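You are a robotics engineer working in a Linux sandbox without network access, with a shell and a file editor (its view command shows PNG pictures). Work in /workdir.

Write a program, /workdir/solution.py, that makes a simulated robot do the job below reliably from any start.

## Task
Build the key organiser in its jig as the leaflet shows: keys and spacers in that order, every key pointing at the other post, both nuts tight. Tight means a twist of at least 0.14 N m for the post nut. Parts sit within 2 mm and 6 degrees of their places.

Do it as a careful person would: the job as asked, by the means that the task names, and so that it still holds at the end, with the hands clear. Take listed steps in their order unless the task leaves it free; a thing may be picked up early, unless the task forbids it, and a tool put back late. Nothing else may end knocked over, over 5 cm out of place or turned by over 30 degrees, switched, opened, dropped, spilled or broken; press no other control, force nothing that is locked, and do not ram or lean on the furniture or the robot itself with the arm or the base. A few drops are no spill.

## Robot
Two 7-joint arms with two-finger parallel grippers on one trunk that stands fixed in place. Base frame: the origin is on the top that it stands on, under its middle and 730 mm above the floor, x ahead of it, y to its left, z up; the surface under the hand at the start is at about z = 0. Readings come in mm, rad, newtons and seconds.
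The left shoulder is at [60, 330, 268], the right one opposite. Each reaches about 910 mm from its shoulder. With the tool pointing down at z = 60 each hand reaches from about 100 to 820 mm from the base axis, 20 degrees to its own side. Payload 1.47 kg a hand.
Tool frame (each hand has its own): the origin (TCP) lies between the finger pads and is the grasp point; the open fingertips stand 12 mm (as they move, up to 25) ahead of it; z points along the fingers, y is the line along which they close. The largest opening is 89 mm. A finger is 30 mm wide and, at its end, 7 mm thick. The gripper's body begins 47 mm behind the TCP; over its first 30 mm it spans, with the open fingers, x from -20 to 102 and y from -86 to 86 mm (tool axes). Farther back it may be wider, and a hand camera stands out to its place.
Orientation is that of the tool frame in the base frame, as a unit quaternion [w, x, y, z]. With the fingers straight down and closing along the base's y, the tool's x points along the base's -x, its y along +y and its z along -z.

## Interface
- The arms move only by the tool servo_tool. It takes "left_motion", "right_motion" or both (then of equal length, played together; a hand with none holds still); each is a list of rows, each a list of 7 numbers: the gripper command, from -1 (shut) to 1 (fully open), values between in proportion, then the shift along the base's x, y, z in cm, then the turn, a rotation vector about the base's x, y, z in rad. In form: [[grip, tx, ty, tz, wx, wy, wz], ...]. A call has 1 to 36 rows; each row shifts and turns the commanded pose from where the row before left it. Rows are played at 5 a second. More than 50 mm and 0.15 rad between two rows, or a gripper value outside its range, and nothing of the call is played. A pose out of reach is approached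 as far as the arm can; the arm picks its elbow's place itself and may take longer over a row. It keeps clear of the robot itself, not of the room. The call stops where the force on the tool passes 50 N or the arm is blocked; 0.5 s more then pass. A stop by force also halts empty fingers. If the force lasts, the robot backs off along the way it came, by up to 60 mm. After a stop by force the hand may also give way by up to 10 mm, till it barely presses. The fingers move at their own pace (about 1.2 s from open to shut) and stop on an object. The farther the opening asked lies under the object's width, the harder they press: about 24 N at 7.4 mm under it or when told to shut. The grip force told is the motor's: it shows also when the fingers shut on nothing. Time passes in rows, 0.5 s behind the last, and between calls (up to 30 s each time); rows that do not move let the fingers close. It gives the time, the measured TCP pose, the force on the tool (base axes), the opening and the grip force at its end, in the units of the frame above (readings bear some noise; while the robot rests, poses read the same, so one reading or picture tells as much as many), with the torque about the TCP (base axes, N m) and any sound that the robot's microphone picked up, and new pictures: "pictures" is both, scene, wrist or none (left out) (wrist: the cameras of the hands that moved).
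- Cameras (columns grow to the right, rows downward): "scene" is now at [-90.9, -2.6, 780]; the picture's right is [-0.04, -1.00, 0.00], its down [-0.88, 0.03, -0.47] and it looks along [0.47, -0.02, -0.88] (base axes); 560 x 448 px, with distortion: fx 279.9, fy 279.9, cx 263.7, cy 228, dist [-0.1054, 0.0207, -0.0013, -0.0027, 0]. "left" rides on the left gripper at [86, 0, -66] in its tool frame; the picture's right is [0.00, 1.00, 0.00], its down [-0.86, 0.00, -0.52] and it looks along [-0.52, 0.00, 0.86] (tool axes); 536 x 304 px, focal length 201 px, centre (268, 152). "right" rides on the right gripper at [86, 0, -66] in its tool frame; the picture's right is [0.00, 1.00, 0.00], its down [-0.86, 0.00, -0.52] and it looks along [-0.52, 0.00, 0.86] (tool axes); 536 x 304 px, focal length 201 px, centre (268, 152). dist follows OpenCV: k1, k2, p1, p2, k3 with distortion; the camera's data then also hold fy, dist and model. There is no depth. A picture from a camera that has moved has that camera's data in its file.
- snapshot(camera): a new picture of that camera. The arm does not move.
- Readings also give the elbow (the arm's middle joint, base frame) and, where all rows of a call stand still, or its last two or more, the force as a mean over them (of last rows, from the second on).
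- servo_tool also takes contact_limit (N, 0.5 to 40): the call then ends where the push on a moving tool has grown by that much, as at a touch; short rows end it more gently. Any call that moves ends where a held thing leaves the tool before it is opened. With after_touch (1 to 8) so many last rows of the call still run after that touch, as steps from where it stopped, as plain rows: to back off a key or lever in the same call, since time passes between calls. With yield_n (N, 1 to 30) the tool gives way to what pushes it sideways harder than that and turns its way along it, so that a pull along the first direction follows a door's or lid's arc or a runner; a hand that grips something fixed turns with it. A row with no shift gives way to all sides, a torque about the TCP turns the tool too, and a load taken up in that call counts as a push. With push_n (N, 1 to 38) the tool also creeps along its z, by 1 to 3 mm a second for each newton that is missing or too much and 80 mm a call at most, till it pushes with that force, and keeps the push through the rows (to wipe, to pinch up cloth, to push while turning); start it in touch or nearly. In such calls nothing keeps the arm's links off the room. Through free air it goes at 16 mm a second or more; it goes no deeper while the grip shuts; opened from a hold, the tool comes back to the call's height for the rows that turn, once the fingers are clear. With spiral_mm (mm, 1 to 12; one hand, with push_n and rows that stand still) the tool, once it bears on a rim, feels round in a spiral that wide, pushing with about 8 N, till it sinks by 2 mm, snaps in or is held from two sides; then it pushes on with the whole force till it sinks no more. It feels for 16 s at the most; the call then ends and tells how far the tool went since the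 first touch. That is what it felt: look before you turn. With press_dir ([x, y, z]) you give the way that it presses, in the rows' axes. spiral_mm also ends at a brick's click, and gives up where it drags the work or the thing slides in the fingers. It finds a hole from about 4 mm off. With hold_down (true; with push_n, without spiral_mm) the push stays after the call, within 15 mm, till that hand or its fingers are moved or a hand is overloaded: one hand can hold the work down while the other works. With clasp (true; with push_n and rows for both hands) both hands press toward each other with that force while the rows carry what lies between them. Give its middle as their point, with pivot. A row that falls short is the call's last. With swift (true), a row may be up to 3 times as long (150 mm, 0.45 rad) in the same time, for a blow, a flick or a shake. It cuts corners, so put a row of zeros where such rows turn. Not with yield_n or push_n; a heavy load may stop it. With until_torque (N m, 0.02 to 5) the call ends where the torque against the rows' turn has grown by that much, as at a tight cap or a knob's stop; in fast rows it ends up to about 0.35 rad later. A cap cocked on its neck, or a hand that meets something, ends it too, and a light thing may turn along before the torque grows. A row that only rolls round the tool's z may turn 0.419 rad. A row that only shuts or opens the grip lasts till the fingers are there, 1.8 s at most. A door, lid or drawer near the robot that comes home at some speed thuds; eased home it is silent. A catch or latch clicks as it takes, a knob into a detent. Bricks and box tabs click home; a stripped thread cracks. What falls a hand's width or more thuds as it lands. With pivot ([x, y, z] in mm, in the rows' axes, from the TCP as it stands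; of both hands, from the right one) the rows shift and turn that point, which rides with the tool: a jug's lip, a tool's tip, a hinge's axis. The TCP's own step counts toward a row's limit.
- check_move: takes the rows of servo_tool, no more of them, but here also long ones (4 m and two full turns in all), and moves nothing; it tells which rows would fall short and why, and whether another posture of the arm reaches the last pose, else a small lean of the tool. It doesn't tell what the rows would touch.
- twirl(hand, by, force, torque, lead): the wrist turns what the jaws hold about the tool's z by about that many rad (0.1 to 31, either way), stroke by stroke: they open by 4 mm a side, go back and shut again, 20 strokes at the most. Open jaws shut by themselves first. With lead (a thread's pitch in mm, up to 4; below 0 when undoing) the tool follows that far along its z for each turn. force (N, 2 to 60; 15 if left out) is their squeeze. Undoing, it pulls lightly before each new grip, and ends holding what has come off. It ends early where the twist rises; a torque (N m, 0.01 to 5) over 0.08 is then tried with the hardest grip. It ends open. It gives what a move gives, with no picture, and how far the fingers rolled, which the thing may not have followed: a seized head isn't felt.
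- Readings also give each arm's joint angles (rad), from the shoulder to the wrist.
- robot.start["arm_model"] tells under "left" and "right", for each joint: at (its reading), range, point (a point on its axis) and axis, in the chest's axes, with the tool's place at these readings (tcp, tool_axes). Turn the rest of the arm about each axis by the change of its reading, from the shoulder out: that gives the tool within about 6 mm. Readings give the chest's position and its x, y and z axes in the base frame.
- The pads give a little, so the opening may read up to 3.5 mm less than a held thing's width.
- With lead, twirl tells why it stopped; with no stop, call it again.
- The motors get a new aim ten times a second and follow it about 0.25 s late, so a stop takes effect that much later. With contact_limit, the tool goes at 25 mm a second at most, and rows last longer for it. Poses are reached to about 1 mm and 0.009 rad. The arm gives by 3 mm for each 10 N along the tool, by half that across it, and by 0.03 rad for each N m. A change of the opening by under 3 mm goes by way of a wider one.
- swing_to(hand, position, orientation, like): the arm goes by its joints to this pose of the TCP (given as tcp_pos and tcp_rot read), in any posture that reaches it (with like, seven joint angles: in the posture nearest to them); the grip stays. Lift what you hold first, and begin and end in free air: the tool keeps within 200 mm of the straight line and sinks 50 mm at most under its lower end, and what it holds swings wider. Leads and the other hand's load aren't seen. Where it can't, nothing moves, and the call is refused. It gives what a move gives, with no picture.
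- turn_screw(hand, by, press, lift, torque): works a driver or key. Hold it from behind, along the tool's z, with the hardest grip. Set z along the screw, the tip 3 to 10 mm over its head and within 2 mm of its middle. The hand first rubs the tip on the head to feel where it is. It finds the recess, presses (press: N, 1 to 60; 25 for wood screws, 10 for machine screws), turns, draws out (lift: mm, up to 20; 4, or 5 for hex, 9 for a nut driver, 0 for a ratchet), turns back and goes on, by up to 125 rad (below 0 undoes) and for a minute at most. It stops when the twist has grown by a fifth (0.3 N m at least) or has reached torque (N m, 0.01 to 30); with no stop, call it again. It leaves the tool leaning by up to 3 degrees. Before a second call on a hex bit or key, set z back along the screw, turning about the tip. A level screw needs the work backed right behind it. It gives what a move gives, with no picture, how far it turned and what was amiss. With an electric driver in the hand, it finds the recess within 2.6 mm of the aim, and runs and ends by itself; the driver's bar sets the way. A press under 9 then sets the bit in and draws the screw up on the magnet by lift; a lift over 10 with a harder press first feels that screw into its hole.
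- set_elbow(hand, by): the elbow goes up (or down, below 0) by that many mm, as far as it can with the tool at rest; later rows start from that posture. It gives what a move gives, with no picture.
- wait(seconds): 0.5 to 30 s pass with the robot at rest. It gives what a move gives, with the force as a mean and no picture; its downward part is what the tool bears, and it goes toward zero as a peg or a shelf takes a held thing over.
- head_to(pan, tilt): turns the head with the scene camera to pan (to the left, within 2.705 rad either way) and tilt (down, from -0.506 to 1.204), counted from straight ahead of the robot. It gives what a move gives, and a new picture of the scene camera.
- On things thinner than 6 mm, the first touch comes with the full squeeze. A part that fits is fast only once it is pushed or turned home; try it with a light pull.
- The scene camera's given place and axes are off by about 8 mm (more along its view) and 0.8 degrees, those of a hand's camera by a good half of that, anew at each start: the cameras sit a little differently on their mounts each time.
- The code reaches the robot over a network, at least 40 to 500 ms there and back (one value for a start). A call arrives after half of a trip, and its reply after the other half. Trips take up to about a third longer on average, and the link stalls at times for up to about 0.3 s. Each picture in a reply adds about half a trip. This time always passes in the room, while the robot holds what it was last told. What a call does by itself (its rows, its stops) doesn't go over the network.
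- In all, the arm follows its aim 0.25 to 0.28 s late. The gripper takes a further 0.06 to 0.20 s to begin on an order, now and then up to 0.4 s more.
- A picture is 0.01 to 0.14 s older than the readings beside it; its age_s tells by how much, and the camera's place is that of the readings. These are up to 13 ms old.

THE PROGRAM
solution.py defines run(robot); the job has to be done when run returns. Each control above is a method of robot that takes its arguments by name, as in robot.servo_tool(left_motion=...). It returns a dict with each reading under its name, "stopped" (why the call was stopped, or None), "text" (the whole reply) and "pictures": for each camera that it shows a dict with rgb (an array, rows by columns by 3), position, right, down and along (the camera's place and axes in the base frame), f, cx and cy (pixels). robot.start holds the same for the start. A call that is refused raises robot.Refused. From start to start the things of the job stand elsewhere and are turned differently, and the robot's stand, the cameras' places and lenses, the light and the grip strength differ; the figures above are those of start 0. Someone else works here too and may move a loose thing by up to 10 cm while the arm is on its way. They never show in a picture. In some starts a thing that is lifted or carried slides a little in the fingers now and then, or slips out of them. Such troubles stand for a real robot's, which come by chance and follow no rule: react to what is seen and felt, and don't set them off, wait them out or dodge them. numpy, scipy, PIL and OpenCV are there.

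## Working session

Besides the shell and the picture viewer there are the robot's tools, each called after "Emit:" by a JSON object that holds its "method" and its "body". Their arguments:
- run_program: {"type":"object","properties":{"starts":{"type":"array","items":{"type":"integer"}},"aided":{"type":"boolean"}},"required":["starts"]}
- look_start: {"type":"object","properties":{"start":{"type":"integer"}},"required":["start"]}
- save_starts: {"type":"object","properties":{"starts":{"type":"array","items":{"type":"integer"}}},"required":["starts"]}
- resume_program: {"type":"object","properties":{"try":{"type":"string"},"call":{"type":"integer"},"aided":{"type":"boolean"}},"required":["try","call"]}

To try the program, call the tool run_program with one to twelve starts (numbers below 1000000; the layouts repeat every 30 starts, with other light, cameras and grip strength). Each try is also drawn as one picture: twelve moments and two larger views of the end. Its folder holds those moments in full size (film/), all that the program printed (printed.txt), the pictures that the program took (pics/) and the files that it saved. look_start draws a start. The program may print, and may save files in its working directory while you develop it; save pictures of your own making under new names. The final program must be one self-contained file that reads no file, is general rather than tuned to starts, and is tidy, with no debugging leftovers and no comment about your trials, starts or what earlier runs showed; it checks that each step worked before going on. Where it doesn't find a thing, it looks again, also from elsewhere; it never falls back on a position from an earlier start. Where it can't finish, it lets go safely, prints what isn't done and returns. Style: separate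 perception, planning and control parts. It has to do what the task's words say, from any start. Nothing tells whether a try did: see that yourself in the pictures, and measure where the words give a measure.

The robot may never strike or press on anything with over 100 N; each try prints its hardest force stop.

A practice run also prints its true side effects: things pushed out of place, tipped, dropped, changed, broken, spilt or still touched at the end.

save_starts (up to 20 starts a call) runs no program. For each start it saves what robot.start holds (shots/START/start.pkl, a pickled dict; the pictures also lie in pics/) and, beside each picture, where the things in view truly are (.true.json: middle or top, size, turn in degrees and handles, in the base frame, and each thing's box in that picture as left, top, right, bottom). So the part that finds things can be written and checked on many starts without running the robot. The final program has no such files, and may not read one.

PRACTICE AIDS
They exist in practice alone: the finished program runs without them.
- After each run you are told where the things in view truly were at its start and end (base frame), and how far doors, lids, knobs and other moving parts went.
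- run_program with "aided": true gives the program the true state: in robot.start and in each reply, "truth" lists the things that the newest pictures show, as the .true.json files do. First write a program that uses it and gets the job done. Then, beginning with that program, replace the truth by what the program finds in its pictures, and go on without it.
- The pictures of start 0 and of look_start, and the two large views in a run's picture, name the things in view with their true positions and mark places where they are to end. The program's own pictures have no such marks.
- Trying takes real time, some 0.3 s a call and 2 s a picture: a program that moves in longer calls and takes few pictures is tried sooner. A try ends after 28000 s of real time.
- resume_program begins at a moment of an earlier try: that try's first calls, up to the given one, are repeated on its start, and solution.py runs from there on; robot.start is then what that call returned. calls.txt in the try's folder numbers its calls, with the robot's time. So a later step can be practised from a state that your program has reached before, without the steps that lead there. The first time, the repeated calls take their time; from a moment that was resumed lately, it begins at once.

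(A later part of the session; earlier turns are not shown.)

```bash
cd /workdir; cat src/a_geometry.py src/b_views.py
```

```text
"""Build the key organiser in its jig: five keys, five spacers, the cover and two nuts.

Lengths are in mm and angles in degrees, in the robot's base frame unless a name says otherwise.
The file has five parts: geometry and the kit, perception, planning, control, and the job itself.
"""
from contextlib import suppress
from dataclasses import astuple, dataclass, replace
from functools import cached_property, partial
from itertools import islice, product

import cv2
import numpy as np
from scipy import ndimage
from scipy.optimize import least_squares
from scipy.spatial.transform import Rotation


# ======================================================================================
# Geometry and the kit
# ======================================================================================

UP = np.array([0.0, 0.0, 1.0])
POINTING_DOWN = np.diag([-1.0, 1.0, -1.0])


class Failure(Exception):
    """Something went wrong that another try may mend."""


class DeadEnd(Exception):
    """The job can't go on."""


def vec(*numbers):
    return np.array(numbers, float)


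def length(vectors):
    return np.linalg.norm(vectors, axis=-1)


def unit(vectors):
    return vectors / np.maximum(length(vectors), 1e-9)[..., None]


def wrap(angle, period=360.0):
    return (angle + period / 2) % period - period / 2


def turn(axis, angle):
    return Rotation.from_euler(axis, angle, degrees=True).as_matrix()


def heading(vector):
    return float(np.degrees(np.arctan2(vector[1], vector[0])))


def toward(angle):
    return turn("z", angle)[:, 0]


def angle_between(a, b):
    return np.degrees(np.arccos(np.clip(np.sum(unit(a) * unit(b), axis=-1), -1, 1)))


def at_height(point, z):
    return vec(point[0], point[1], z)


def plane_points(xs, ys, z=0.0):
    x, y = np.meshgrid(xs, ys, indexing="ij")
    return np.stack([x, y, np.full_like(x, z, dtype=float)], axis=-1)


def tool_axes(yaw, pitch):
    """Fingers down; a positive pitch leans the wrist toward the yaw's heading and lifts the camera."""
    return turn("z", yaw) @ turn("y", pitch) @ POINTING_DOWN


class Pose:
    """A frame: its origin, and its axes as columns."""

    def __init__(self, origin=(0, 0, 0), axes=np.eye(3)):
        self.origin = np.array(origin, float)
        self.axes = np.array(axes, float)

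    @classmethod
    def level(cls, origin, yaw):
        return cls(origin, turn("z", yaw))

    def __matmul__(self, other):
        return Pose(self.place(other.origin), self.axes @ other.axes)

    def place(self, points):
        return np.asarray(points, float) @ self.axes.T + self.origin

    def local(self, points):
        return (np.asarray(points, float) - self.origin) @ self.axes

    def inverse(self):
        return Pose(-self.origin @ self.axes, self.axes.T)

    def shifted(self, shift):
        return Pose(self.origin + shift, self.axes)

    @property
    def yaw(self):
        return heading(self.axes[:, 0])


@dataclass
class Prism:
    """An outline in a part's own frame, with its outward normals, drawn out from one height to another."""
    points: np.ndarray
    normals: np.ndarray
    low: float
    high: float
    hollow: bool = False
    radius: float = 0.0

    @classmethod
    def round(cls, x, radius, low, high, span=(0, 360), hollow=False):
        count = max(10, int(np.radians(span[1] - span[0]) * radius / 1.6))
        angles = np.radians(span[0] + (span[1] - span[0]) * (np.arange(count) + 0.5) / count)
        normals = np.stack([np.cos(angles), np.sin(angles), 0 * angles], axis=1)
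        return cls(vec(x, 0, 0) + radius * normals, normals, low, high, hollow, radius)

    @classmethod
    def straight(cls, x0, x1, y, low, high):
        xs = np.linspace(x0, x1, int((x1 - x0) / 1.6) + 1)
        points = np.stack([xs, np.full_like(xs, y), 0 * xs], axis=1)
        return cls(points, np.tile(vec(0, np.sign(y), 0), (len(xs), 1)), low, high)


@dataclass(eq=False)
class Kind:
    """A sort of part. Its frame lies in the middle of what is gripped, with x along its length."""
    name: str
    width: float
    height: float
    hole: float
    shape: list
    extent: tuple
    period: float = 0.0


@dataclass(eq=False)
class Part:
    """A part as it was seen."""
    kind: Kind
    colour: str
    pose: Pose
    score: float = 0.0
    doubtful: bool = False

    @property
    def name(self):
        return f"{self.colour} key" if self.kind is KEY else self.kind.name

    @property
    def spine(self):
        """Points along its middle line."""
        low, high = self.kind.extent
        half = self.kind.width / 2
        return self.pose.place([(x, 0, 0) for x in np.arange(min(low + half, 0), max(high - half, 0) + 8, 8)])


MAT_HALF = vec(150, 350)
MAT_HEIGHT = 15.0
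GRID_PITCH = 25.0
POST_GAP = 64.0
POST_LENGTH = 30.8
BACK_HEIGHT = 23.4
LAYER = 4.0
BLADE_WIDTH = 9.0
THREAD_LEAD = 0.7

STRAP = ([Prism.straight(-34, 34, side, -1.7, 1.7) for side in (-16, 16)]
         + [Prism.round(34, 16, -1.7, 1.7, (-85, 85)), Prism.round(-34, 16, -1.7, 1.7, (95, 265))])
KEY_HEAD = [Prism.round(0, 12.5, -1.6, 1.6, (28, 332)), Prism.round(-3, 2.6, -2, 2, hollow=True)]
KEY_SPINE = [Prism.straight(15, 37, BLADE_WIDTH / 2, -1, 1)]
UPRIGHT_NUT = [Prism.round(0, 9.6, -4.6, 2.7)]

KEY = Kind("key", 25.0, LAYER, -3.0, KEY_HEAD + KEY_SPINE, (-12.5, 42.0), 360.0)
SPACER = Kind("spacer", 23.0, LAYER, 0.0,
              [Prism.round(0, 11.8, -1.6, 1.6), Prism.round(0, 2.6, -2, 2, hollow=True)], (-11.5, 11.5))
COVER = Kind("cover", 32.0, LAYER, 0.0,
             STRAP + [Prism.round(x, 2.6, -2, 2, hollow=True) for x in (-32, 32)], (-50.0, 50.0), 180.0)
NUT = Kind("nut", 19.5, 10.0, 0.0, [Prism.round(0, 9.85, -4.5, 4.5)], (-9.75, 9.75))

# The jig's frame lies midway between the tops of the posts, with x away from the ring.
BACK_SHAPE = [Prism(rim.points, rim.normals, -POST_LENGTH, -POST_LENGTH) for rim in STRAP]
POSTS_SHAPE = [Prism.round(x, 1.9, -7.5, -1.1) for x in (-POST_GAP / 2, POST_GAP / 2)]
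JIG_EXTENT = ((-112, 66), (-27, 27))

# The leaflet's steps, from the bottom up: the key, and whether it goes on the post by the ring.
LEAFLET = (("red", False), ("blue", True), ("yellow", False), ("green", True), ("white", False))


# ======================================================================================
# Perception: pictures, the mat and the cameras' mounts
# ======================================================================================

CAMERA_IN_TOOL = vec(86, 0, -66)
MAT_TINT = vec(0.835, 1.15, 1.04)


def finger_reach(opening):
    """How far the fingertips stand ahead of the TCP."""
    return float(np.interp(opening, (0, 8, 25, 33, 40, 60, 89), (24.4, 25.2, 25.2, 24.8, 24.3, 21.2, 12.3)))


def remap(image, pixels, interpolation=cv2.INTER_LINEAR):
    """The image's values at pixels given in an array of any shape."""
    flat = pixels.reshape(-1, 2).astype(np.float32)
    padded = np.concatenate([flat, np.zeros((-len(flat) % 1024, 2), np.float32)]).reshape(-1, 1024, 2)
    if not len(padded):
        return np.zeros(pixels.shape[:-1] + image.shape[2:], image.dtype)
    values = cv2.remap(image, padded, None, interpolation, borderMode=cv2.BORDER_CONSTANT)
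    return values.reshape(-1, *image.shape[2:])[:len(flat)].reshape(pixels.shape[:-1] + image.shape[2:])


class Mount:
    """How a camera truly sits, against the place that it reports."""

    def __init__(self):
        self.pose = Pose()


class View:
    """One picture, with the geometry to look up points of the room in it."""

    def __init__(self, picture, mount=None, tool=None, opening=None):
        self.rgb = picture["rgb"].astype(np.float32)
        left, _, right = np.linalg.svd(np.stack([picture[axis] for axis in ("right", "down", "along")], axis=1))
        self.reported = Pose(picture["position"], left @ right)
        self.focal = vec(picture["f"], picture.get("fy", picture["f"]))
        self.middle = vec(picture["cx"], picture["cy"]) - 0.5
        self.distortion = picture.get("dist")
        self.mount = mount or Mount()
        self.tool, self.opening = tool, opening
        self.smooth = cv2.GaussianBlur(self.rgb, (0, 0), 0.8)
        red, green, blue = np.moveaxis(self.smooth, -1, 0)
        self.green = ((green > 1.15 * red) & (green > 0.95 * blue) & (green > 18)).astype(np.float32)
        self.clear = self._clear_of_fingers()
        on_mat = self.green * self.clear > 0
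        self.mat_colour = np.median(self.rgb[on_mat], axis=0) if on_mat.sum() > 500 else vec(65, 92, 80)

    @property
    def pose(self):
        return self.reported @ self.mount.pose

    @cached_property
    def tones(self):
        """The picture with the mat's own hue damped, so that shadows on it count for little."""
        hue = unit(self.mat_colour)
        return (self.rgb - 0.7 * (self.rgb @ hue)[..., None] * hue).astype(np.float32)

    def hsv(self, colours):
        """Hue, saturation and value of colours, with the light's own cast and strength taken from the mat."""
        balanced = (colours * MAT_TINT / self.mat_colour).astype(np.float32)
        return np.moveaxis(cv2.cvtColor(balanced.reshape(-1, 1, 3), cv2.COLOR_RGB2HSV).reshape(colours.shape), -1, 0)

    @cached_property
    def stuffs(self):
        """Masks of what looks like brass, leather and bare grey. Brass may glare till it is white."""
        hue, saturation, value = self.hsv(self.smooth)
        masks = {"brass": (hue > 35) & (hue < 80) & (saturation > 0.25) | (value > 2.05) & (hue > 35),
                 "leather": (hue > 14) & (hue < 29) & (saturation > 0.45), "grey": saturation < 0.16}
        return {name: mask * self.clear for name, mask in masks.items()}

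    def shows(self, stuff, points):
        return remap(self.stuffs[stuff], self.project(points))

    @cached_property
    def slopes(self):
        """The squares and the product of the tones' slopes along the rows and the columns."""
        down, right = np.gradient(cv2.GaussianBlur(self.tones, (0, 0), 0.9), axis=(0, 1))
        return np.stack([(a * b).sum(axis=2) for a, b in ((right, right), (right, down), (down, down))], axis=2)

    def project(self, points):
        local = self.pose.local(points)
        flat = local[..., :2] / np.maximum(local[..., 2:], 1.0)
        square = np.sum(flat * flat, axis=-1, keepdims=True)
        if self.distortion is not None:
            flat = flat * (1 + self.distortion[0] * square + self.distortion[1] * square ** 2)
        return np.where((local[..., 2:] > 1) & (square < 9), flat * self.focal + self.middle, -1000.0)

    def on_plane(self, pixels, z):
        pose = self.pose
        rays = np.concatenate([(pixels - self.middle) / self.focal, np.ones_like(pixels[..., :1])], -1) @ pose.axes.T
        return pose.origin + rays * ((z - pose.origin[2]) / rays[..., 2:])

    def sees(self, pixels):
        return remap(self.clear, pixels) > 0.99

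    def colour_at(self, points):
        """The middling colour at those of the points that are in sight."""
        pixels = self.project(points)
        seen = self.sees(pixels)
        return np.median(remap(self.smooth, pixels[seen]), axis=0) if seen.mean() > 0.4 else None

    def _clear_of_fingers(self):
        clear = np.zeros(self.rgb.shape[:2], np.float32)
        clear[3:-3, 3:-3] = 1
        if self.tool is not None:
            inner, tip = self.opening / 2 - 2, finger_reach(self.opening)
            for side in (-1, 1):
                corners = [(x, side * y, tip + z) for x in (-17, 17)
                           for y, z in ((inner, 3), (inner + 14, 3), (inner, -70), (inner + 44, -70))]
                hull = cv2.convexHull(self.project(self.tool.place(corners)).round().astype(np.int32))
                cv2.fillConvexPoly(clear, hull, 0)
        return clear


def find_mat(views, yaws):
    """The pose of the rectangle that best covers what the views show green."""
    cell = 2.0
    xs, ys = np.arange(-100, 800, cell), np.arange(-750, 750, cell)
    best = (-np.inf, None)
    for yaw in yaws:
        points = plane_points(xs, ys, MAT_HEIGHT) @ turn("z", yaw).T
        votes = np.zeros(points.shape[:2], np.float32)
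        for view in views:
            pixels = view.project(points)
            near = length(points - view.pose.origin) < 2.2 * (view.pose.origin[2] - MAT_HEIGHT)
            votes += (1.5 * remap(view.green, pixels) - 0.5) * view.sees(pixels) * near
        cover = cv2.blur(votes, tuple(int(size) | 1 for size in 2 * MAT_HALF[::-1] / cell))
        place = np.unravel_index(cover.argmax(), cover.shape)
        best = max(best, (cover[place], Pose.level(points[place], yaw)), key=lambda entry: entry[0])
    return best[1] if best[0] > 0.15 else None


class Calibration:
    """Finds a hand camera's mount from the mat's grid, seen with the hand turned in several ways."""

    LINES = (np.arange(-5, 6), np.arange(-13, 14))

    def __init__(self, mount, mat):
        self.mount, self.guess, self.mat = mount, mat, mat
        self.views, self.sightings = [], []
        self.numbers = np.zeros(10 + sum(map(len, self.LINES)))
        self.scatter = np.inf

    def add(self, view):
        self.views.append(view)
        self.sightings.append(self._sight_lines(view, 12.0, 3.5))
        self._solve()
        self.sightings[-1] = self._sight_lines(view, 0.0, 2.0)
        self._solve()

    def finish(self):
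        self.sightings = [self._sight_lines(view, 0.0, 1.5) for view in self.views]
        self._solve()
        outline = find_mat(self.views, [self.mat.yaw])
        if outline is None:
            return False
        self.mat = self.mat @ Pose(GRID_PITCH * np.round(self.mat.local(outline.origin) / GRID_PITCH))
        return self.scatter < 0.3 and sum(len(pixels) > 25 for pixels, _, _ in self.sightings) >= 4

    def _sight_lines(self, view, common_reach, own_reach):
        """Where the pieces of grid line show: their pixels, the lines' numbers, and pixels per mm."""
        step, margin = 0.25, 3.0
        across = np.arange(-(common_reach + own_reach + margin), common_reach + own_reach + margin + 0.01, step)
        brightness = np.log(view.rgb.mean(axis=2) + 5)
        found = []
        for axis in (0, 1):
            line, piece = np.meshgrid(self.LINES[axis], self.LINES[1 - axis][:-1] + 0.5, indexing="ij")
            index = (line - line.min() + axis * len(self.LINES[0])).ravel()
            normal, along = self.mat.axes[:, axis], self.mat.axes[:, 1 - axis]
            middles = (self.mat.origin + np.outer(GRID_PITCH * line.ravel() + self.numbers[10 + index], normal)
                       + np.outer(GRID_PITCH * piece.ravel(), along))
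            pixels = view.project(middles)
            scale = np.abs(np.sum((view.project(middles + normal) - pixels)
                                  * perpendicular(view.project(middles + along) - pixels), axis=1))
            keep = view.sees(pixels) & (scale > 0.65)
            middles, index, scale = middles[keep], index[keep], scale[keep]
            pixels = view.project(middles[:, None, None] + across[:, None, None] * normal
                                  + np.linspace(-8, 8, 9)[:, None] * along)
            on_mat = remap(view.green * view.clear, pixels).min(axis=2) > 0.99
            on_mat = ndimage.minimum_filter1d(on_mat, int(2 * margin / step), axis=1)
            profile = remap(brightness, pixels, cv2.INTER_CUBIC).mean(axis=2)
            fine, coarse = (ndimage.gaussian_filter1d(profile, width / step, axis=1) for width in (0.6, 1.5))
            ridge = (fine - coarse) * on_mat
            together = np.clip(ridge, -0.02, 0.02).sum(axis=0) - 1e3 * (np.abs(across) > common_reach + 0.01)
            near = np.abs(across - across[together.argmax()]) <= own_reach
            place, strength = peaks(ridge[:, near])
            good = (strength > 0.004) & on_mat[:, near].all(axis=1)
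            shift = across[near][0] + step * place
            found.append((view.project(middles + shift[:, None] * normal)[good], index[good], scale[good]))
        return [np.concatenate(parts) for parts in zip(*found)]

    def _solve(self):
        spread = np.r_[[5] * 3, [0.7] * 3, 30, 30, 2, 3, [0.3] * (len(self.numbers) - 10)]
        nominal = GRID_PITCH * np.concatenate(self.LINES)

        def misses(numbers):
            self.mount.pose = Pose(numbers[:3], Rotation.from_rotvec(numbers[3:6], degrees=True).as_matrix())
            self.mat = Pose.level(self.guess.origin + numbers[6:9], self.guess.yaw + numbers[9])
            parts = []
            for view, (pixels, index, scale) in zip(self.views, self.sightings):
                local = self.mat.local(view.on_plane(pixels, self.mat.origin[2]))
                value = np.where(index < len(self.LINES[0]), local[:, 0], local[:, 1])
                parts.append((value - nominal[index] - numbers[10 + index]) * scale)
            return np.concatenate(parts)

        self.numbers = least_squares(lambda numbers: np.r_[misses(numbers), 0.3 * numbers / spread], self.numbers,
                                     loss="soft_l1", f_scale=0.3, max_nfev=25).x
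        remaining = misses(self.numbers)
        self.scatter = np.median(np.abs(remaining)) if len(remaining) else np.inf


def perpendicular(directions):
    return unit(np.stack([-directions[..., 1], directions[..., 0]], axis=-1))


def peaks(curves):
    """Each row's highest point, between the samples, and its height; a peak at an end counts for nothing."""
    rows, top = np.arange(len(curves)), curves.argmax(axis=1)
    inner = np.clip(top, 1, curves.shape[1] - 2)
    before, at, after = (curves[rows, inner + offset] for offset in (-1, 0, 1))
    place = inner + np.clip(0.5 * (before - after) / np.minimum(before - 2 * at + after, -1e-9), -1, 1)
    return place, np.where(top == inner, at, 0.0)
```

```bash
cd /workdir; cat src/c_outlines.py src/d_parts.py
```

```text
# ======================================================================================
# Perception: fitting a known outline to the edges in pictures
# ======================================================================================

def visible_edges(shape, pose, eye):
    """Points on the edges of a shape that an eye can see, and the edges' directions there."""
    eye = pose.local(eye)
    points, directions = [], []
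    for prism in shape:
        tall = prism.high - prism.low > 5
        facing = (np.sum((eye - prism.points) * prism.normals, axis=1) > 0) & (not prism.hollow)
        for z, face_shows in ((prism.high, eye[2] > prism.high), (prism.low, eye[2] <= prism.low)):
            shown = facing | face_shows if tall else facing ^ face_shows
            points.append(prism.points[shown] + z * UP)
            directions.append(np.cross(UP, prism.normals[shown]))
        middle = prism.points.mean(axis=0)
        sight = at_height(eye - middle, 0)
        if tall and length(sight) > 2 * prism.radius + 0.2 * abs(eye[2]):
            opening = np.degrees(np.arccos(prism.radius / length(sight)))
            heights = np.outer(np.linspace(prism.low + 1, prism.high - 1, 6), UP)
            for side in (-1, 1):
                points.append(middle + prism.radius * toward(heading(sight) + side * opening) + heights)
                directions.append(np.tile(UP, (len(heights), 1)))
    return pose.place(np.concatenate(points)), np.concatenate(directions) @ pose.axes.T


def edge_scores(view, shape, pose, shifts):
    """For each shift of the pose: how well the picture's edges follow the shape's, and how much is in sight."""
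    points, directions = visible_edges(shape, pose, view.pose.origin)
    u, v = perpendicular(view.project(points + directions) - view.project(points)).T
    pixels = view.project(points + shifts[:, None])
    xx, xy, yy = np.moveaxis(remap(view.slopes, pixels), -1, 0)
    across = np.sqrt(np.maximum(xx * u * u + 2 * xy * u * v + yy * v * v, 0))
    along = np.sqrt(np.maximum(xx * v * v - 2 * xy * u * v + yy * u * u, 0))
    seen = view.sees(pixels)
    return ((across - along) / (across + along + 2.0) * seen).mean(axis=1), seen.mean(axis=1)


def search_outline(views, shape, poses, shifts):
    """The best of the poses, each tried at every shift, and its score from 0 to 1."""
    best = (-np.inf, None)
    for pose in poses:
        total, seen = np.sum([edge_scores(view, shape, pose, shifts) for view in views], axis=0)
        scores = total / np.maximum(seen, 0.6 * len(views))
        if scores.max() > best[0]:
            best = (scores.max(), pose.shifted(shifts[scores.argmax()]))
    return best[1], best[0]


def shifts_within(reach, step, heights=(0.0,)):
    offsets = np.arange(-reach, reach + step / 2, step)
    return np.concatenate([plane_points(offsets, offsets, z).reshape(-1, 3) for z in heights])


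def refine_outline(views, shape, pose, spread, axes=np.eye(3)):
    """Draws the pose onto the edges near it. Spread tells how far it may shift along and turn about the axes."""
    spread = np.array(spread, float)
    free = spread > 0
    start, numbers = pose, np.zeros(free.sum())

    def moved(values):
        twist = np.zeros(6)
        twist[free] = values
        return Pose(start.origin + axes @ twist[:3],
                    Rotation.from_rotvec(axes @ twist[3:], degrees=True).as_matrix() @ start.axes)

    for reach in (2.5, 1.5, 1.25):
        matches = [match_edges(view, shape, pose, reach) for view in views]

        def misses(values):
            trial = moved(values)
            return np.concatenate([weight * np.sum((view.project(trial.place(local)) - pixels) * normals, axis=1)
                                   for view, (local, pixels, normals, weight) in zip(views, matches)]
                                  + [0.5 * values / spread[free]])

        numbers = least_squares(misses, numbers, loss="soft_l1", f_scale=0.4, max_nfev=15).x
        pose = moved(numbers)
    return pose, search_outline(views, shape, [pose], np.zeros((1, 3)))[1]


def match_edges(view, shape, pose, reach):
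    """For points on the shape's edges: the pixel of the nearest true edge, its normal, and a weight."""
    points, directions = visible_edges(shape, pose, view.pose.origin)
    pixels = view.project(points)
    normals = perpendicular(view.project(points + directions) - pixels)
    step = 0.25
    across = np.arange(-reach - 2, reach + 2.01, step)
    band = (pixels[:, None, None] + across[:, None, None] * normals[:, None, None]
            + np.arange(-1.0, 2.0)[:, None] * perpendicular(normals)[:, None, None])
    profile = remap(view.tones, band, cv2.INTER_CUBIC).mean(axis=2)
    near = np.abs(across) <= reach
    slope = length(np.gradient(ndimage.gaussian_filter1d(profile, 0.5 / step, axis=1), step, axis=1))
    place, strength = peaks(slope[:, near])
    weight = strength / (strength + 3.0) * view.sees(band[:, near, 1]).all(axis=1)
    return pose.local(points), pixels + (step * place - reach)[:, None] * normals, normals, weight


# ======================================================================================
# Perception: the jig and the parts
# ======================================================================================

HUES = {"red": 0, "leather": 23, "yellow": 48, "green": 144, "mat": 161, "blue": 224}
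RING = np.array([toward(angle) for angle in range(0, 360, 20)])


def colour_name(view, pose, dark=1.1):
    """The colour of the disc at this pose; a grey one is black if its value is below dark."""
    colour = view.colour_at(pose.place(7 * RING))
    if colour is None:
        return None
    hue, saturation, value = view.hsv(colour)
    if saturation < 0.16:
        return "black" if value < dark else "white"
    return min(HUES, key=lambda name: abs(wrap(hue - HUES[name])))


def blade_heading(view, middle):
    """The way that a brass blade points from a key's head, and how surely."""
    headings = np.arange(0, 360, 3)
    blade = plane_points(np.arange(15, 38, 2.0), (-1.5, 0, 1.5)).reshape(-1, 3)
    beside = plane_points(np.arange(20, 38, 2.0), (-8, 8)).reshape(-1, 3)
    shares = [view.shows("brass", np.array([Pose.level(middle, yaw).place(points) for yaw in headings])).mean(axis=1)
              for points in (blade, beside)]
    scores = ndimage.gaussian_filter1d(shares[0] - 0.7 * shares[1], 1.5, mode="wrap")
    return float(headings[scores.argmax()]), scores.max()


def local_peaks(scores, least, radius):
    return zip(*np.nonzero((scores == ndimage.maximum_filter(scores, 2 * radius + 1)) & (scores > least)))


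def find_parts(view, room):
    """The loose parts in a view from above, roughly placed."""
    cell, eye = 1.5, view.pose.origin
    reach = 1.15 * (eye[2] - MAT_HEIGHT)
    points = plane_points(*(np.arange(middle - reach, middle + reach, cell) for middle in eye[:2]))
    points[..., 2] = room.floor(points) + 9
    open_view = (view.sees(view.project(points)) & (length((points - eye)[..., :2]) < reach)
                 & room.in_sight(points, eye))

    def roundness(radius):
        scores, middle = np.zeros(open_view.shape), view.on_plane(view.middle, MAT_HEIGHT)
        total, seen = edge_scores(view, [Prism.round(0, radius, 0, 0)], Pose(middle), points[open_view] - middle)
        scores[open_view] = total / np.maximum(seen, 0.8)
        return scores

    parts = find_covers(view, room, points, open_view)
    discs, small_discs = roundness(12.2), ndimage.maximum_filter(roundness(9.85), 5)
    for place in local_peaks(discs, 0.25, 6):
        pose = Pose(points[place])
        yaw, sureness = blade_heading(view, pose.origin)
        colour = colour_name(view, pose, dark=0.85 if sureness > 0.45 else 1.1)
        if colour in dict(LEAFLET) and sureness > 0.45:
            parts.append(Part(KEY, colour, Pose.level(pose.origin, yaw), discs[place]))
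        elif colour == "black" and discs[place] > small_discs[place] and is_plain(view, pose):
            parts.append(Part(SPACER, colour, pose, discs[place]))

    grey = ndimage.uniform_filter(view.shows("grey", points), 7) > 0.6
    too_big = ndimage.maximum_filter(discs, 13) > ndimage.maximum_filter(small_discs, 9) + 0.2
    nuts = (small_discs + np.minimum(gleam(view, points, cell), 0.6)) * (open_view & grey & ~too_big)
    for place in local_peaks(ndimage.gaussian_filter(nuts, 1.5), 0.22, 8):
        if all(length((part.spine - points[place])[:, :2]).min() > 17 for part in parts):
            parts.append(Part(NUT, "steel", Pose(points[place]), nuts[place]))
    return [part for part in parts if not room.is_fixture(part.pose.origin, eye)]


def is_plain(view, pose):
    """Whether the disc is evenly dark, as a spacer is and a nut that mirrors its surroundings is not."""
    lightness = np.log(remap(view.smooth, view.project(pose.place(np.r_[6 * RING, 8.5 * RING]))).mean(axis=1) + 1)
    return np.percentile(lightness, 90) - np.percentile(lightness, 10) < 0.45


def gleam(view, points, cell):
    """How much each point stands out as a bright spot; lines and edges don't."""
    pixels = view.project(points)
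    seen = view.sees(pixels)
    lightness = np.log(remap(view.rgb.min(axis=2), pixels) + 10)
    lightness = lightness[tuple(ndimage.distance_transform_edt(~seen, return_distances=False, return_indices=True))]
    width = 3.5 / cell
    rows, columns = np.gradient(ndimage.gaussian_filter(lightness, width))
    (a, b), c = np.gradient(rows), np.gradient(columns, axis=1)
    weaker_bend = -(a + c) / 2 - np.hypot((a - c) / 2, b)
    return 4 * width ** 2 * np.maximum(weaker_bend, 0) * ndimage.binary_erosion(seen, iterations=3)


def find_covers(view, room, points, open_view):
    leather = (view.shows("leather", points) > 0.5) & open_view & ~room.on_jig(points, 6)
    labels, count = ndimage.label(ndimage.binary_opening(ndimage.binary_closing(leather, iterations=2), iterations=3))
    covers = []
    for label in range(1, count + 1):
        patch = points[labels == label]
        if len(patch) > 500:
            along = np.linalg.eigh(np.cov(patch[:, :2].T))[1][:, 1]
            poses = [Pose.level(patch.mean(axis=0), heading(along) + change) for change in (-4, 0, 4)]
            pose, score = search_outline([view], COVER.shape, poses, shifts_within(15, 1.5))
            covers += [Part(COVER, "leather", pose, score)] * int(score > 0.2)
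    return covers


def find_jig(views, mat):
    """The jig's frame, from views of the empty back. Its x points away from the ring."""
    top = mat.origin[2] + BACK_HEIGHT + POST_LENGTH
    points = mat.place(plane_points(np.arange(-60, 60, 2.0), np.arange(-140, 140, 2.0), BACK_HEIGHT))
    off_mat = np.median([np.where(view.sees(view.project(points)), 1 - remap(view.green, view.project(points)), 0)
                         for view in views], axis=0) > 0.5
    labels, _ = ndimage.label(off_mat)
    block = points[labels == np.bincount(labels[off_mat], minlength=1).argmax()]
    along = heading(np.linalg.eigh(np.cov(block[:, :2].T))[1][:, 1])
    poses = [Pose.level(at_height(block.mean(axis=0), top), along + change) for change in (-4, -2, 0, 2, 4)]
    jig, _ = search_outline(views, BACK_SHAPE + POSTS_SHAPE, poses, shifts_within(36, 1.5))
    jig, score = refine_outline(views, BACK_SHAPE + POSTS_SHAPE, jig, (3, 3, 0, 0, 0, 3))
    jig, _ = refine_outline(views, POSTS_SHAPE, jig, (1, 1, 0, 0, 0, 1))
    ring_side = jig.local(block.mean(axis=0))[0]
    return Pose.level(jig.origin, jig.yaw + 180 * (ring_side > 0)) if score > 0.2 else None


def along_sight(view, point, heights):
    """Shifts of a point that change its height but not where the view shows it."""
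    ray = point - view.pose.origin
    return np.outer(heights, ray / ray[2])


def measure_flat(views, part):
    """The exact pose of a key, a spacer or the cover, from a view from above and others."""
    kind, above = part.kind, views[0]
    turns = (-4, -2, 0, 2, 4) if kind.period else (0,)
    poses = [Pose.level(part.pose.origin, part.pose.yaw + change) for change in turns]
    if kind is KEY:
        poses += [pose @ Pose(axes=turn("x", 180)) for pose in poses]
    pose, _ = search_outline([above], kind.shape, poses, shifts_within(4, 0.5))
    pose, _ = search_outline(views, kind.shape, [pose], along_sight(above, pose.origin, np.arange(-26, 27, 0.5)))
    pose, _ = refine_outline(views, kind.shape, pose, (3, 3, 3, 0, 0, 4 * bool(kind.period)))
    score = min(search_outline([view], kind.shape, [pose], np.zeros((1, 3)))[1] for view in views)
    return Part(kind, part.colour, pose, score)


def measure_nut(views, part, room):
    """The exact pose of a nut, with its z from the hole toward the cap."""
    spots = part.pose.origin + shifts_within(12, 1.0)
    floors = np.unique(room.floor(spots).round(1))
    fits = []
    for floor in floors:
        standing = Pose(at_height(part.pose.origin, floor + 5))
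        lying = [Pose(at_height(part.pose.origin, floor + 9.75), turn("z", yaw) @ turn("y", 90))
                 for yaw in range(0, 180, 10)]
        for poses, spread in (([standing], (3, 3, 0, 0, 0, 0)), (lying, (3, 3, 0, 0, 0, 8))):
            pose, _ = search_outline(views, NUT.shape, poses, shifts_within(12, 1.0))
            fits.append(refine_outline(views, NUT.shape, pose, spread))
    pose, score = max(fits, key=lambda fit: fit[1])
    flipped = pose @ Pose(axes=turn("x", 180))
    above, below = (hole_darkness(views, trial, room) for trial in (pose, flipped))
    turned_over = (0.2 if above is None else above) > (0.2 if below is None else below)
    return Part(NUT, part.colour, flipped if turned_over else pose, score, above is None and below is None)


def hole_darkness(views, pose, room):
    """How much darker the middle of the nut's upper face is than all around it; None where no view shows it."""
    values = []
    face = shifts_within(1.0, 0.5, (4.7,))[:, None]
    for view in views:
        sight = unit(view.pose.origin - pose.origin)
        ray = pose.place(4.7 * UP) + np.outer(np.arange(1, 40), sight) - 3 * UP
        middle, around = (view.project(pose.place(face + radius * RING)) for radius in (0.8, 5.0))
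        if (angle_between(sight, pose.axes[:, 2]) < 68 and view.sees(around).all()
                and np.all(ray[:, 2] > room.floor(ray))):
            middle, around = (np.log(remap(view.rgb.mean(axis=2), pixels) + 8) for pixels in (middle, around))
            values.append((np.percentile(around, 20, axis=1) - middle.mean(axis=1)).max())
    return np.mean(sorted(values)[-2:]) if values else None


def measure_held(view, kind, expected):
    """The pose of a held part in the tool's frame, taking its depth between the fingers as expected."""
    tool, shape = view.tool, UPRIGHT_NUT if kind is NUT else kind.shape
    turns = np.arange(-6, 7, 2) if kind.period else (0,)
    poses = [tool @ Pose(expected.origin, turn("z", change) @ expected.axes) for change in turns]
    pose, _ = search_outline([view], shape, poses, np.outer(np.arange(-8, 8.1, 0.4), tool.axes[:, 0]))
    pose, score = refine_outline([view], shape, pose, (3, 0.3, 0, 0, 0, 4 * bool(kind.period)), tool.axes)
    return tool.inverse() @ pose, score


def measure_on_post(view, kind, seat):
    """How high a part sits over its seat, and how well its outline shows there."""
    shape = {KEY: KEY_HEAD, NUT: UPRIGHT_NUT}.get(kind, kind.shape)
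    pose, score = search_outline([view], shape, [seat], shifts_within(0.5, 0.5, np.arange(-1.5, 9, 0.5)))
    return pose.origin[2] - seat.origin[2], score


def measure_key_turn(view, seat):
    """How far the topmost key is turned about its post from its seat, seen across its straight back."""
    changes = np.arange(-40, 40.1, 0.5)
    inside, outside = (plane_points(np.arange(17, 37, 1.5), ys, 1.0).reshape(-1, 3) for ys in ((2.5, 3.5), (5.5, 6.5)))
    scores = []
    for change in changes:
        pivot = seat.place((KEY.hole, 0, 0))
        pose = Pose(pivot, turn("z", change) @ seat.axes) @ Pose((-KEY.hole, 0, 0))
        brass = [view.shows("brass", pose.place(points)).mean() for points in (inside, outside)]
        scores.append(edge_scores(view, KEY_SPINE, pose, np.zeros((1, 3)))[0][0] + 0.5 * (brass[0] - brass[1]))
    scores = ndimage.gaussian_filter1d(scores, 1.5)
    return changes[scores.argmax()], scores.max()
```

```bash
cd /workdir; cat src/e_planning.py
```

```text
# ======================================================================================
# Planning
# ======================================================================================

BASES = {"left": vec(60, 330, 0), "right": vec(60, -330, 0)}
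WINDING = {"left": 1, "right": -1}
BASE_RADIUS = 68.0
TRAVEL_HEIGHT = 114.0
CAMERA_DOWN = 31.0
FULLY_OPEN = 89.0
NUT_GRIP_DEPTH = 2.6


@dataclass
class Aim:
    """A pose of the tool. Its yaw is not wrapped, so it also tells how the wrist is wound."""
    position: np.ndarray
    yaw: float
    pitch: float = 0.0

    @property
    def pose(self):
        return Pose(self.position, tool_axes(self.yaw, self.pitch))

    def raised(self, by):
        return replace(self, position=self.position + by * UP)

    def lifted(self):
        return self.raised(max(TRAVEL_HEIGHT - self.position[2], 0))

    def is_like(self, other):
        return (length(self.position - other.position) < 8 and abs(self.yaw - other.yaw) < 10
                and abs(self.pitch - other.pitch) < 5)


@dataclass
class Grasp:
    """Where to grip a part, how wide it is there, and how much wider to open for it.

    A grip that is not fit for the post comes with the pitch to set the part down with.
    """
    aim: Aim
    width: float
    spare: float
    release_pitch: float = None


class Room:
    """What is known of the table: the mat, the jig, the loose parts and the rests that they lay on."""

    def __init__(self, mat):
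        self.mat, self.jig = mat, None
        self.parts, self.rests = [], []
        self.stack_height = 0.0

    def post(self, by_ring):
        return self.jig.place((POST_GAP * (0.5 - by_ring), 0, 0))

    def on_mat(self, points, margin=0.0):
        return np.all(np.abs(self.mat.local(points)[..., :2]) < MAT_HALF + margin, axis=-1)

    def on_jig(self, points, margin=0.0):
        x, y, _ = np.moveaxis(self.jig.local(points), -1, 0)
        (x0, x1), (y0, y1) = JIG_EXTENT
        return (x > x0 - margin) & (x < x1 + margin) & (y > y0 - margin) & (y < y1 + margin)

    def floor(self, points, margin=0.0):
        """The height of what a part would lie on."""
        top = self.mat.origin[2]
        return np.select([self.on_jig(points, margin), self.on_mat(points, margin)],
                         [top + BACK_HEIGHT, top], top - MAT_HEIGHT)

    def top(self, points, without=None, margin=1.2):
        """The height of all that stands on the table. The leaflet leans back from behind the mat."""
        def near(spots, radius):
            return length(points[..., None, :2] - np.array(spots)[:, :2]).min(axis=-1) < radius + margin

        top = np.maximum(self.floor(points, margin), 1.5 * (self.mat.local(points)[..., 0] - MAT_HALF[0] - 15))
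        back = self.jig.origin[2] - POST_LENGTH
        things = [(self.jig.place([(x, 0, 0) for x in range(-34, 35, 4)]), 16, back + self.stack_height),
                  ([self.post(False), self.post(True)], 4, self.jig.origin[2])]
        things += [(rest.spine, 7, self.mat.origin[2] + 8.5) for rest in self.rests
                   if without is None or length((rest.pose.origin - without.pose.origin)[:2]) > 5]
        things += [(part.spine, part.kind.width / 2 + 1, self.floor(part.pose.origin) + (20 if part.kind is NUT else 13))
                   for part in self.parts if without is None or length((part.pose.origin - without.pose.origin)[:2]) > 12]
        for spots, radius, height in things:
            top = np.where(near(spots, radius), np.maximum(top, height), top)
        return top

    def clearance(self, aim, opening, without=None):
        points = aim.pose.place(hand_points(opening))
        return float((points[:, 2] - self.top(points, without)).min())

    def in_sight(self, points, eye):
        """Whether the points lie on the working part of the table, and neither arm's column hides them."""
        x = self.mat.local(points)[..., 0]
        seen = (x < MAT_HALF[0] + 18) & (points[..., 0] > 50)
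        ray = (eye - points)[..., :2]
        for base in BASES.values():
            offset = (base - points)[..., :2]
            share = np.clip(np.sum(offset * ray, axis=-1) / np.maximum(np.sum(ray * ray, axis=-1), 1e-6), 0, 1)
            seen &= length(offset - share[..., None] * ray) > BASE_RADIUS + 8
        return seen

    def is_fixture(self, point, eye):
        """Whether what an eye sees toward this point is the stack on a post, or the ring."""
        heights = np.arange(0, self.stack_height + 4, 2) - POST_LENGTH
        spots = self.jig.place([(-82, 0, -POST_LENGTH)] + [(x * POST_GAP, 0, z) for x in (-0.5, 0.5) for z in heights])
        return length(np.cross(spots - eye, unit(point - eye))).min() < 11

    def update(self, view, found):
        """Takes over what a view from above shows, and keeps what it could not show."""
        eye = view.pose.origin

        def replaced(part):
            shown = (view.sees(view.project(part.pose.origin + 24 * RING)).all()
                     and length((part.pose.origin - eye)[:2]) < eye[2] - MAT_HEIGHT - 20
                     and self.in_sight(part.pose.origin, eye))
            return shown or any(length((other.pose.origin - part.pose.origin)[:2]) < 15 for other in found)

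        self.parts = [part for part in self.parts if not replaced(part)] + found

    def forget(self, part):
        self.parts = [other for other in self.parts if length((other.pose.origin - part.pose.origin)[:2]) > 12]

    def free_spots(self, side):
        """Places on the mat with room all round, the handiest first."""
        spots = self.mat.place(plane_points(np.arange(-110, 91, 20.0), np.arange(-300, 301, 20.0)).reshape(-1, 3))
        around = spots[:, None] + np.concatenate([radius * RING for radius in (0, 12, 24, 36, 46)])
        spots = spots[np.all(self.top(around) < self.mat.origin[2] + 1, axis=1)]
        cost = np.abs(length(spots - BASES[side]) - 340) + 0.8 * self.mat.local(spots)[:, 0]
        return spots[np.argsort(cost)]


def hand_points(opening):
    """Points on the fingers, the gripper's body and the wrist, in the tool's frame."""
    tip = finger_reach(opening)
    fingers = [(x, side * (opening / 2 + share * thickness), tip - back)
               for x, side, share, (back, thickness) in product(np.linspace(-15, 15, 7), (-1, 1), (0, 0.5, 1),
                                                                ((0, 7), (8, 7), (16, 11), (30, 14), (45, 24)))]
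    body = list(product(np.linspace(-20, 102, 7), np.linspace(-86, 86, 9), (-47, -77)))
    wrist = [46 * spoke - back * UP for spoke, back in product(RING[::2], (77, 110, 150, 200, 250))]
    return np.array(fingers + body + wrist)


def outward(side, position):
    return heading(position - BASES[side])


def wound(side, position, yaw, pitch=0.0):
    """The aim with this yaw within the wrist's range, which ends where the camera faces the arm's own base."""
    winding = (WINDING[side] * (yaw - outward(side, position))) % 360
    leans_on_table = pitch > 40 and 115 < winding < 245
    if 14 < winding < 346 and not leans_on_table:
        return Aim(np.array(position, float), outward(side, position) + WINDING[side] * winding, pitch)
    return None


def holding(side, point_in_tool, target, yaw, pitch=0.0):
    """The aim that brings a point of the tool to a target."""
    return wound(side, target - tool_axes(yaw, pitch) @ point_in_tool, yaw, pitch)


def viewpoint(side, room, eye, yaw):
    """The aim that has the camera look straight down from this place, or from as much higher as keeps it clear."""
    aim = holding(side, CAMERA_IN_TOOL, eye, yaw, CAMERA_DOWN)
    return aim and aim.raised(max(0.0, 16 - room.clearance(aim, FULLY_OPEN)))


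def usual_yaws(side, position):
    return [outward(side, position) + WINDING[side] * winding for winding in (90, 50, 30, 130, 180, 270, 320)]


def either_way(side, yaw):
    """A yaw and its opposite, the handier one first."""
    return sorted((yaw, yaw + 180), key=lambda yaw: abs(wrap(yaw - 90 * WINDING[side])))


def flat_yaws(side, part):
    """The yaws to grip a flat part with; a key's blade is best turned toward the camera."""
    if part.kind is KEY:
        return [part.pose.yaw + 180, part.pose.yaw]
    if part.kind is COVER:
        return either_way(side, part.pose.yaw)
    return [WINDING[side] * yaw for yaw in (90, 60, 120, 30, 150, 180, 210, 240, 270)]


def flat_grasps(side, room, part):
    """Grips on a key, a spacer or the cover by its rim, with the fingertips just under it."""
    middle = part.pose.origin
    tips = max(middle[2] - part.kind.height / 2 - 0.9, room.floor(middle) + 0.4)
    for spare, yaw in product((12, 6), flat_yaws(side, part)):
        aim = wound(side, at_height(middle, tips + finger_reach(part.kind.width)), yaw)
        if aim and room.clearance(aim, part.kind.width + spare, part) > 0:
            yield Grasp(aim, part.kind.width, spare)


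def nut_grasps(side, room, nut):
    """Grips on a nut, the best first: one fit for the post, else those that leave it nearest to upright."""
    middle, cap = nut.pose.origin, nut.pose.axes[:, 2]
    yaws = [WINDING[side] * yaw for yaw in (90, 60, 120, 30, 150, 0, 180, 210, 240, 270, -30, -60)]
    if cap[2] > 0.7:
        for spare, yaw in product((12, 6), yaws):
            aim = holding(side, vec(0, 0, finger_reach(NUT.width) - NUT_GRIP_DEPTH), middle, yaw)
            if aim and room.clearance(aim, NUT.width + spare, nut) > 1:
                yield Grasp(aim, NUT.width, spare)
    lying = abs(cap[2]) < 0.7
    options = []
    for aim in deepest_aims(side, room, nut, (heading(cap), heading(cap) + 180) if lying else yaws, NUT.width + 9):
        held = aim.pose.inverse() @ nut.pose
        if grip_length(held) >= 4:
            cost, release = best_release(held, aim.pitch, nut.doubtful)
            options.append((cost + abs(aim.pitch) / 40 + abs(held.origin[0]) / 8 - grip_length(held) / 4,
                            Grasp(aim, NUT.width, 9, release)))
    yield from (grasp for cost, grasp in sorted(options, key=lambda option: option[0]) if np.isfinite(cost))
    if lying:
        for aim in deepest_aims(side, room, nut, (heading(cap) + 90, heading(cap) - 90), NUT.height + 9):
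            yield Grasp(aim, NUT.height, 9, aim.pitch)


def deepest_aims(side, room, nut, yaws, opening):
    """For each lean of the hand and each place along the fingers' width: the deepest grip that has room."""
    for pitch, offset, yaw in product((0, -12, 15, -20, 30, 45, 60), (0, -5, 5, -9, 9, -12, 12, -14, 14), yaws):
        aims = (holding(side, vec(offset, 0, finger_reach(opening) - depth), nut.pose.origin, yaw, pitch)
                for depth in range(5, -2, -1))
        yield from islice((aim for aim in aims if aim and room.clearance(aim, opening, nut) > 0.5), 1)


def grip_length(held):
    """How much of a held nut's height lies between the pads."""
    line = held.place(np.outer(np.linspace(-4.5, 4.5, 19), UP))
    edge = finger_reach(NUT.width) - 2.3 * abs(held.axes[0, 2])
    return 9 * np.mean((np.abs(line[:, 0]) < 14) & (line[:, 2] < edge))


def lowest_points(held, kind, pitch):
    """The heights of a held part's and of the hand's lowest points, against the TCP's."""
    axes = tool_axes(0, pitch)
    rims = np.concatenate([kind.width / 2 * RING + z * UP for z in (-kind.height / 2, kind.height / 2)])
    return (held.place(rims) @ axes[2]).min(), (hand_points(kind.width) @ axes[2]).min()


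def best_release(held, grip_pitch, keep_attitude):
    """The pitch that sets a held nut down nearest to upright and where it will stay, with a cost."""
    options = [(np.inf, None)]
    for pitch in [grip_pitch] if keep_attitude else [grip_pitch, *range(-20, 69, 4)]:
        tilt = angle_between(tool_axes(0, pitch) @ held.axes[:, 2], UP)
        part_low, hand_low = lowest_points(held, NUT, pitch)
        fall = max(part_low - hand_low, 0)
        for rank, (rest, allowed, most_fall) in enumerate(((0, 28, 8), (90, 11, 3.5), (180, 15, 8))):
            if abs(tilt - rest) <= allowed and fall <= most_fall:
                options.append((20 * rank + abs(tilt - rest) / 10 + fall / 2 + max(pitch - 50, 0) / 15, pitch))
    return min(options, key=lambda option: option[0])


def release_aims(side, room, held, kind, pitch):
    """Aims that set a held part down on a free place of the mat."""
    low = min(lowest_points(held, kind, pitch))
    for spot, winding in product(room.free_spots(side)[:24:3], (80, 50, 110, 280)):
        aim = holding(side, held.origin, spot, outward(side, spot) + WINDING[side] * winding, pitch)
        if aim:
            aim = replace(aim, position=at_height(aim.position, spot[2] - low))
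            if room.clearance(aim.raised(1), kind.width + 14) > 0:
                yield aim


def seat_of(room, kind, by_ring, layer):
    """The pose that a part is to end in. A key points at the other post."""
    z = room.jig.origin[2] - POST_LENGTH + LAYER * layer + kind.height / 2
    yaw = room.jig.yaw + (0 if by_ring else 180)
    place = room.jig.origin if kind is COVER else room.post(by_ring)
    return Pose.level(at_height(place - kind.hole * toward(yaw), z), yaw)


def threading_aim(side, room, kind, held, seat):
    """The aim that has a held part's hole at the top of its post, and that hole's mouth in the tool's frame."""
    mouth = held.place((kind.hole, 0, 0)) + kind.height / 2 * UP
    target = at_height(seat.place((kind.hole, 0, 0)), room.jig.origin[2])
    yaw = seat.yaw - heading(tool_axes(0, 0) @ held.axes[:, 0]) if kind.period else room.jig.yaw
    yaws = [yaw] if kind is KEY else either_way(side, yaw)
    return next(filter(None, (holding(side, mouth, target, yaw) for yaw in yaws)), None), mouth


def jig_aim(side, room, fingertips, opening):
    """The aim that has the fingertips at this place, closing across the line of the posts."""
    place = fingertips + finger_reach(opening) * UP
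    return next(filter(None, (wound(side, place, yaw) for yaw in either_way(side, room.jig.yaw))))
```

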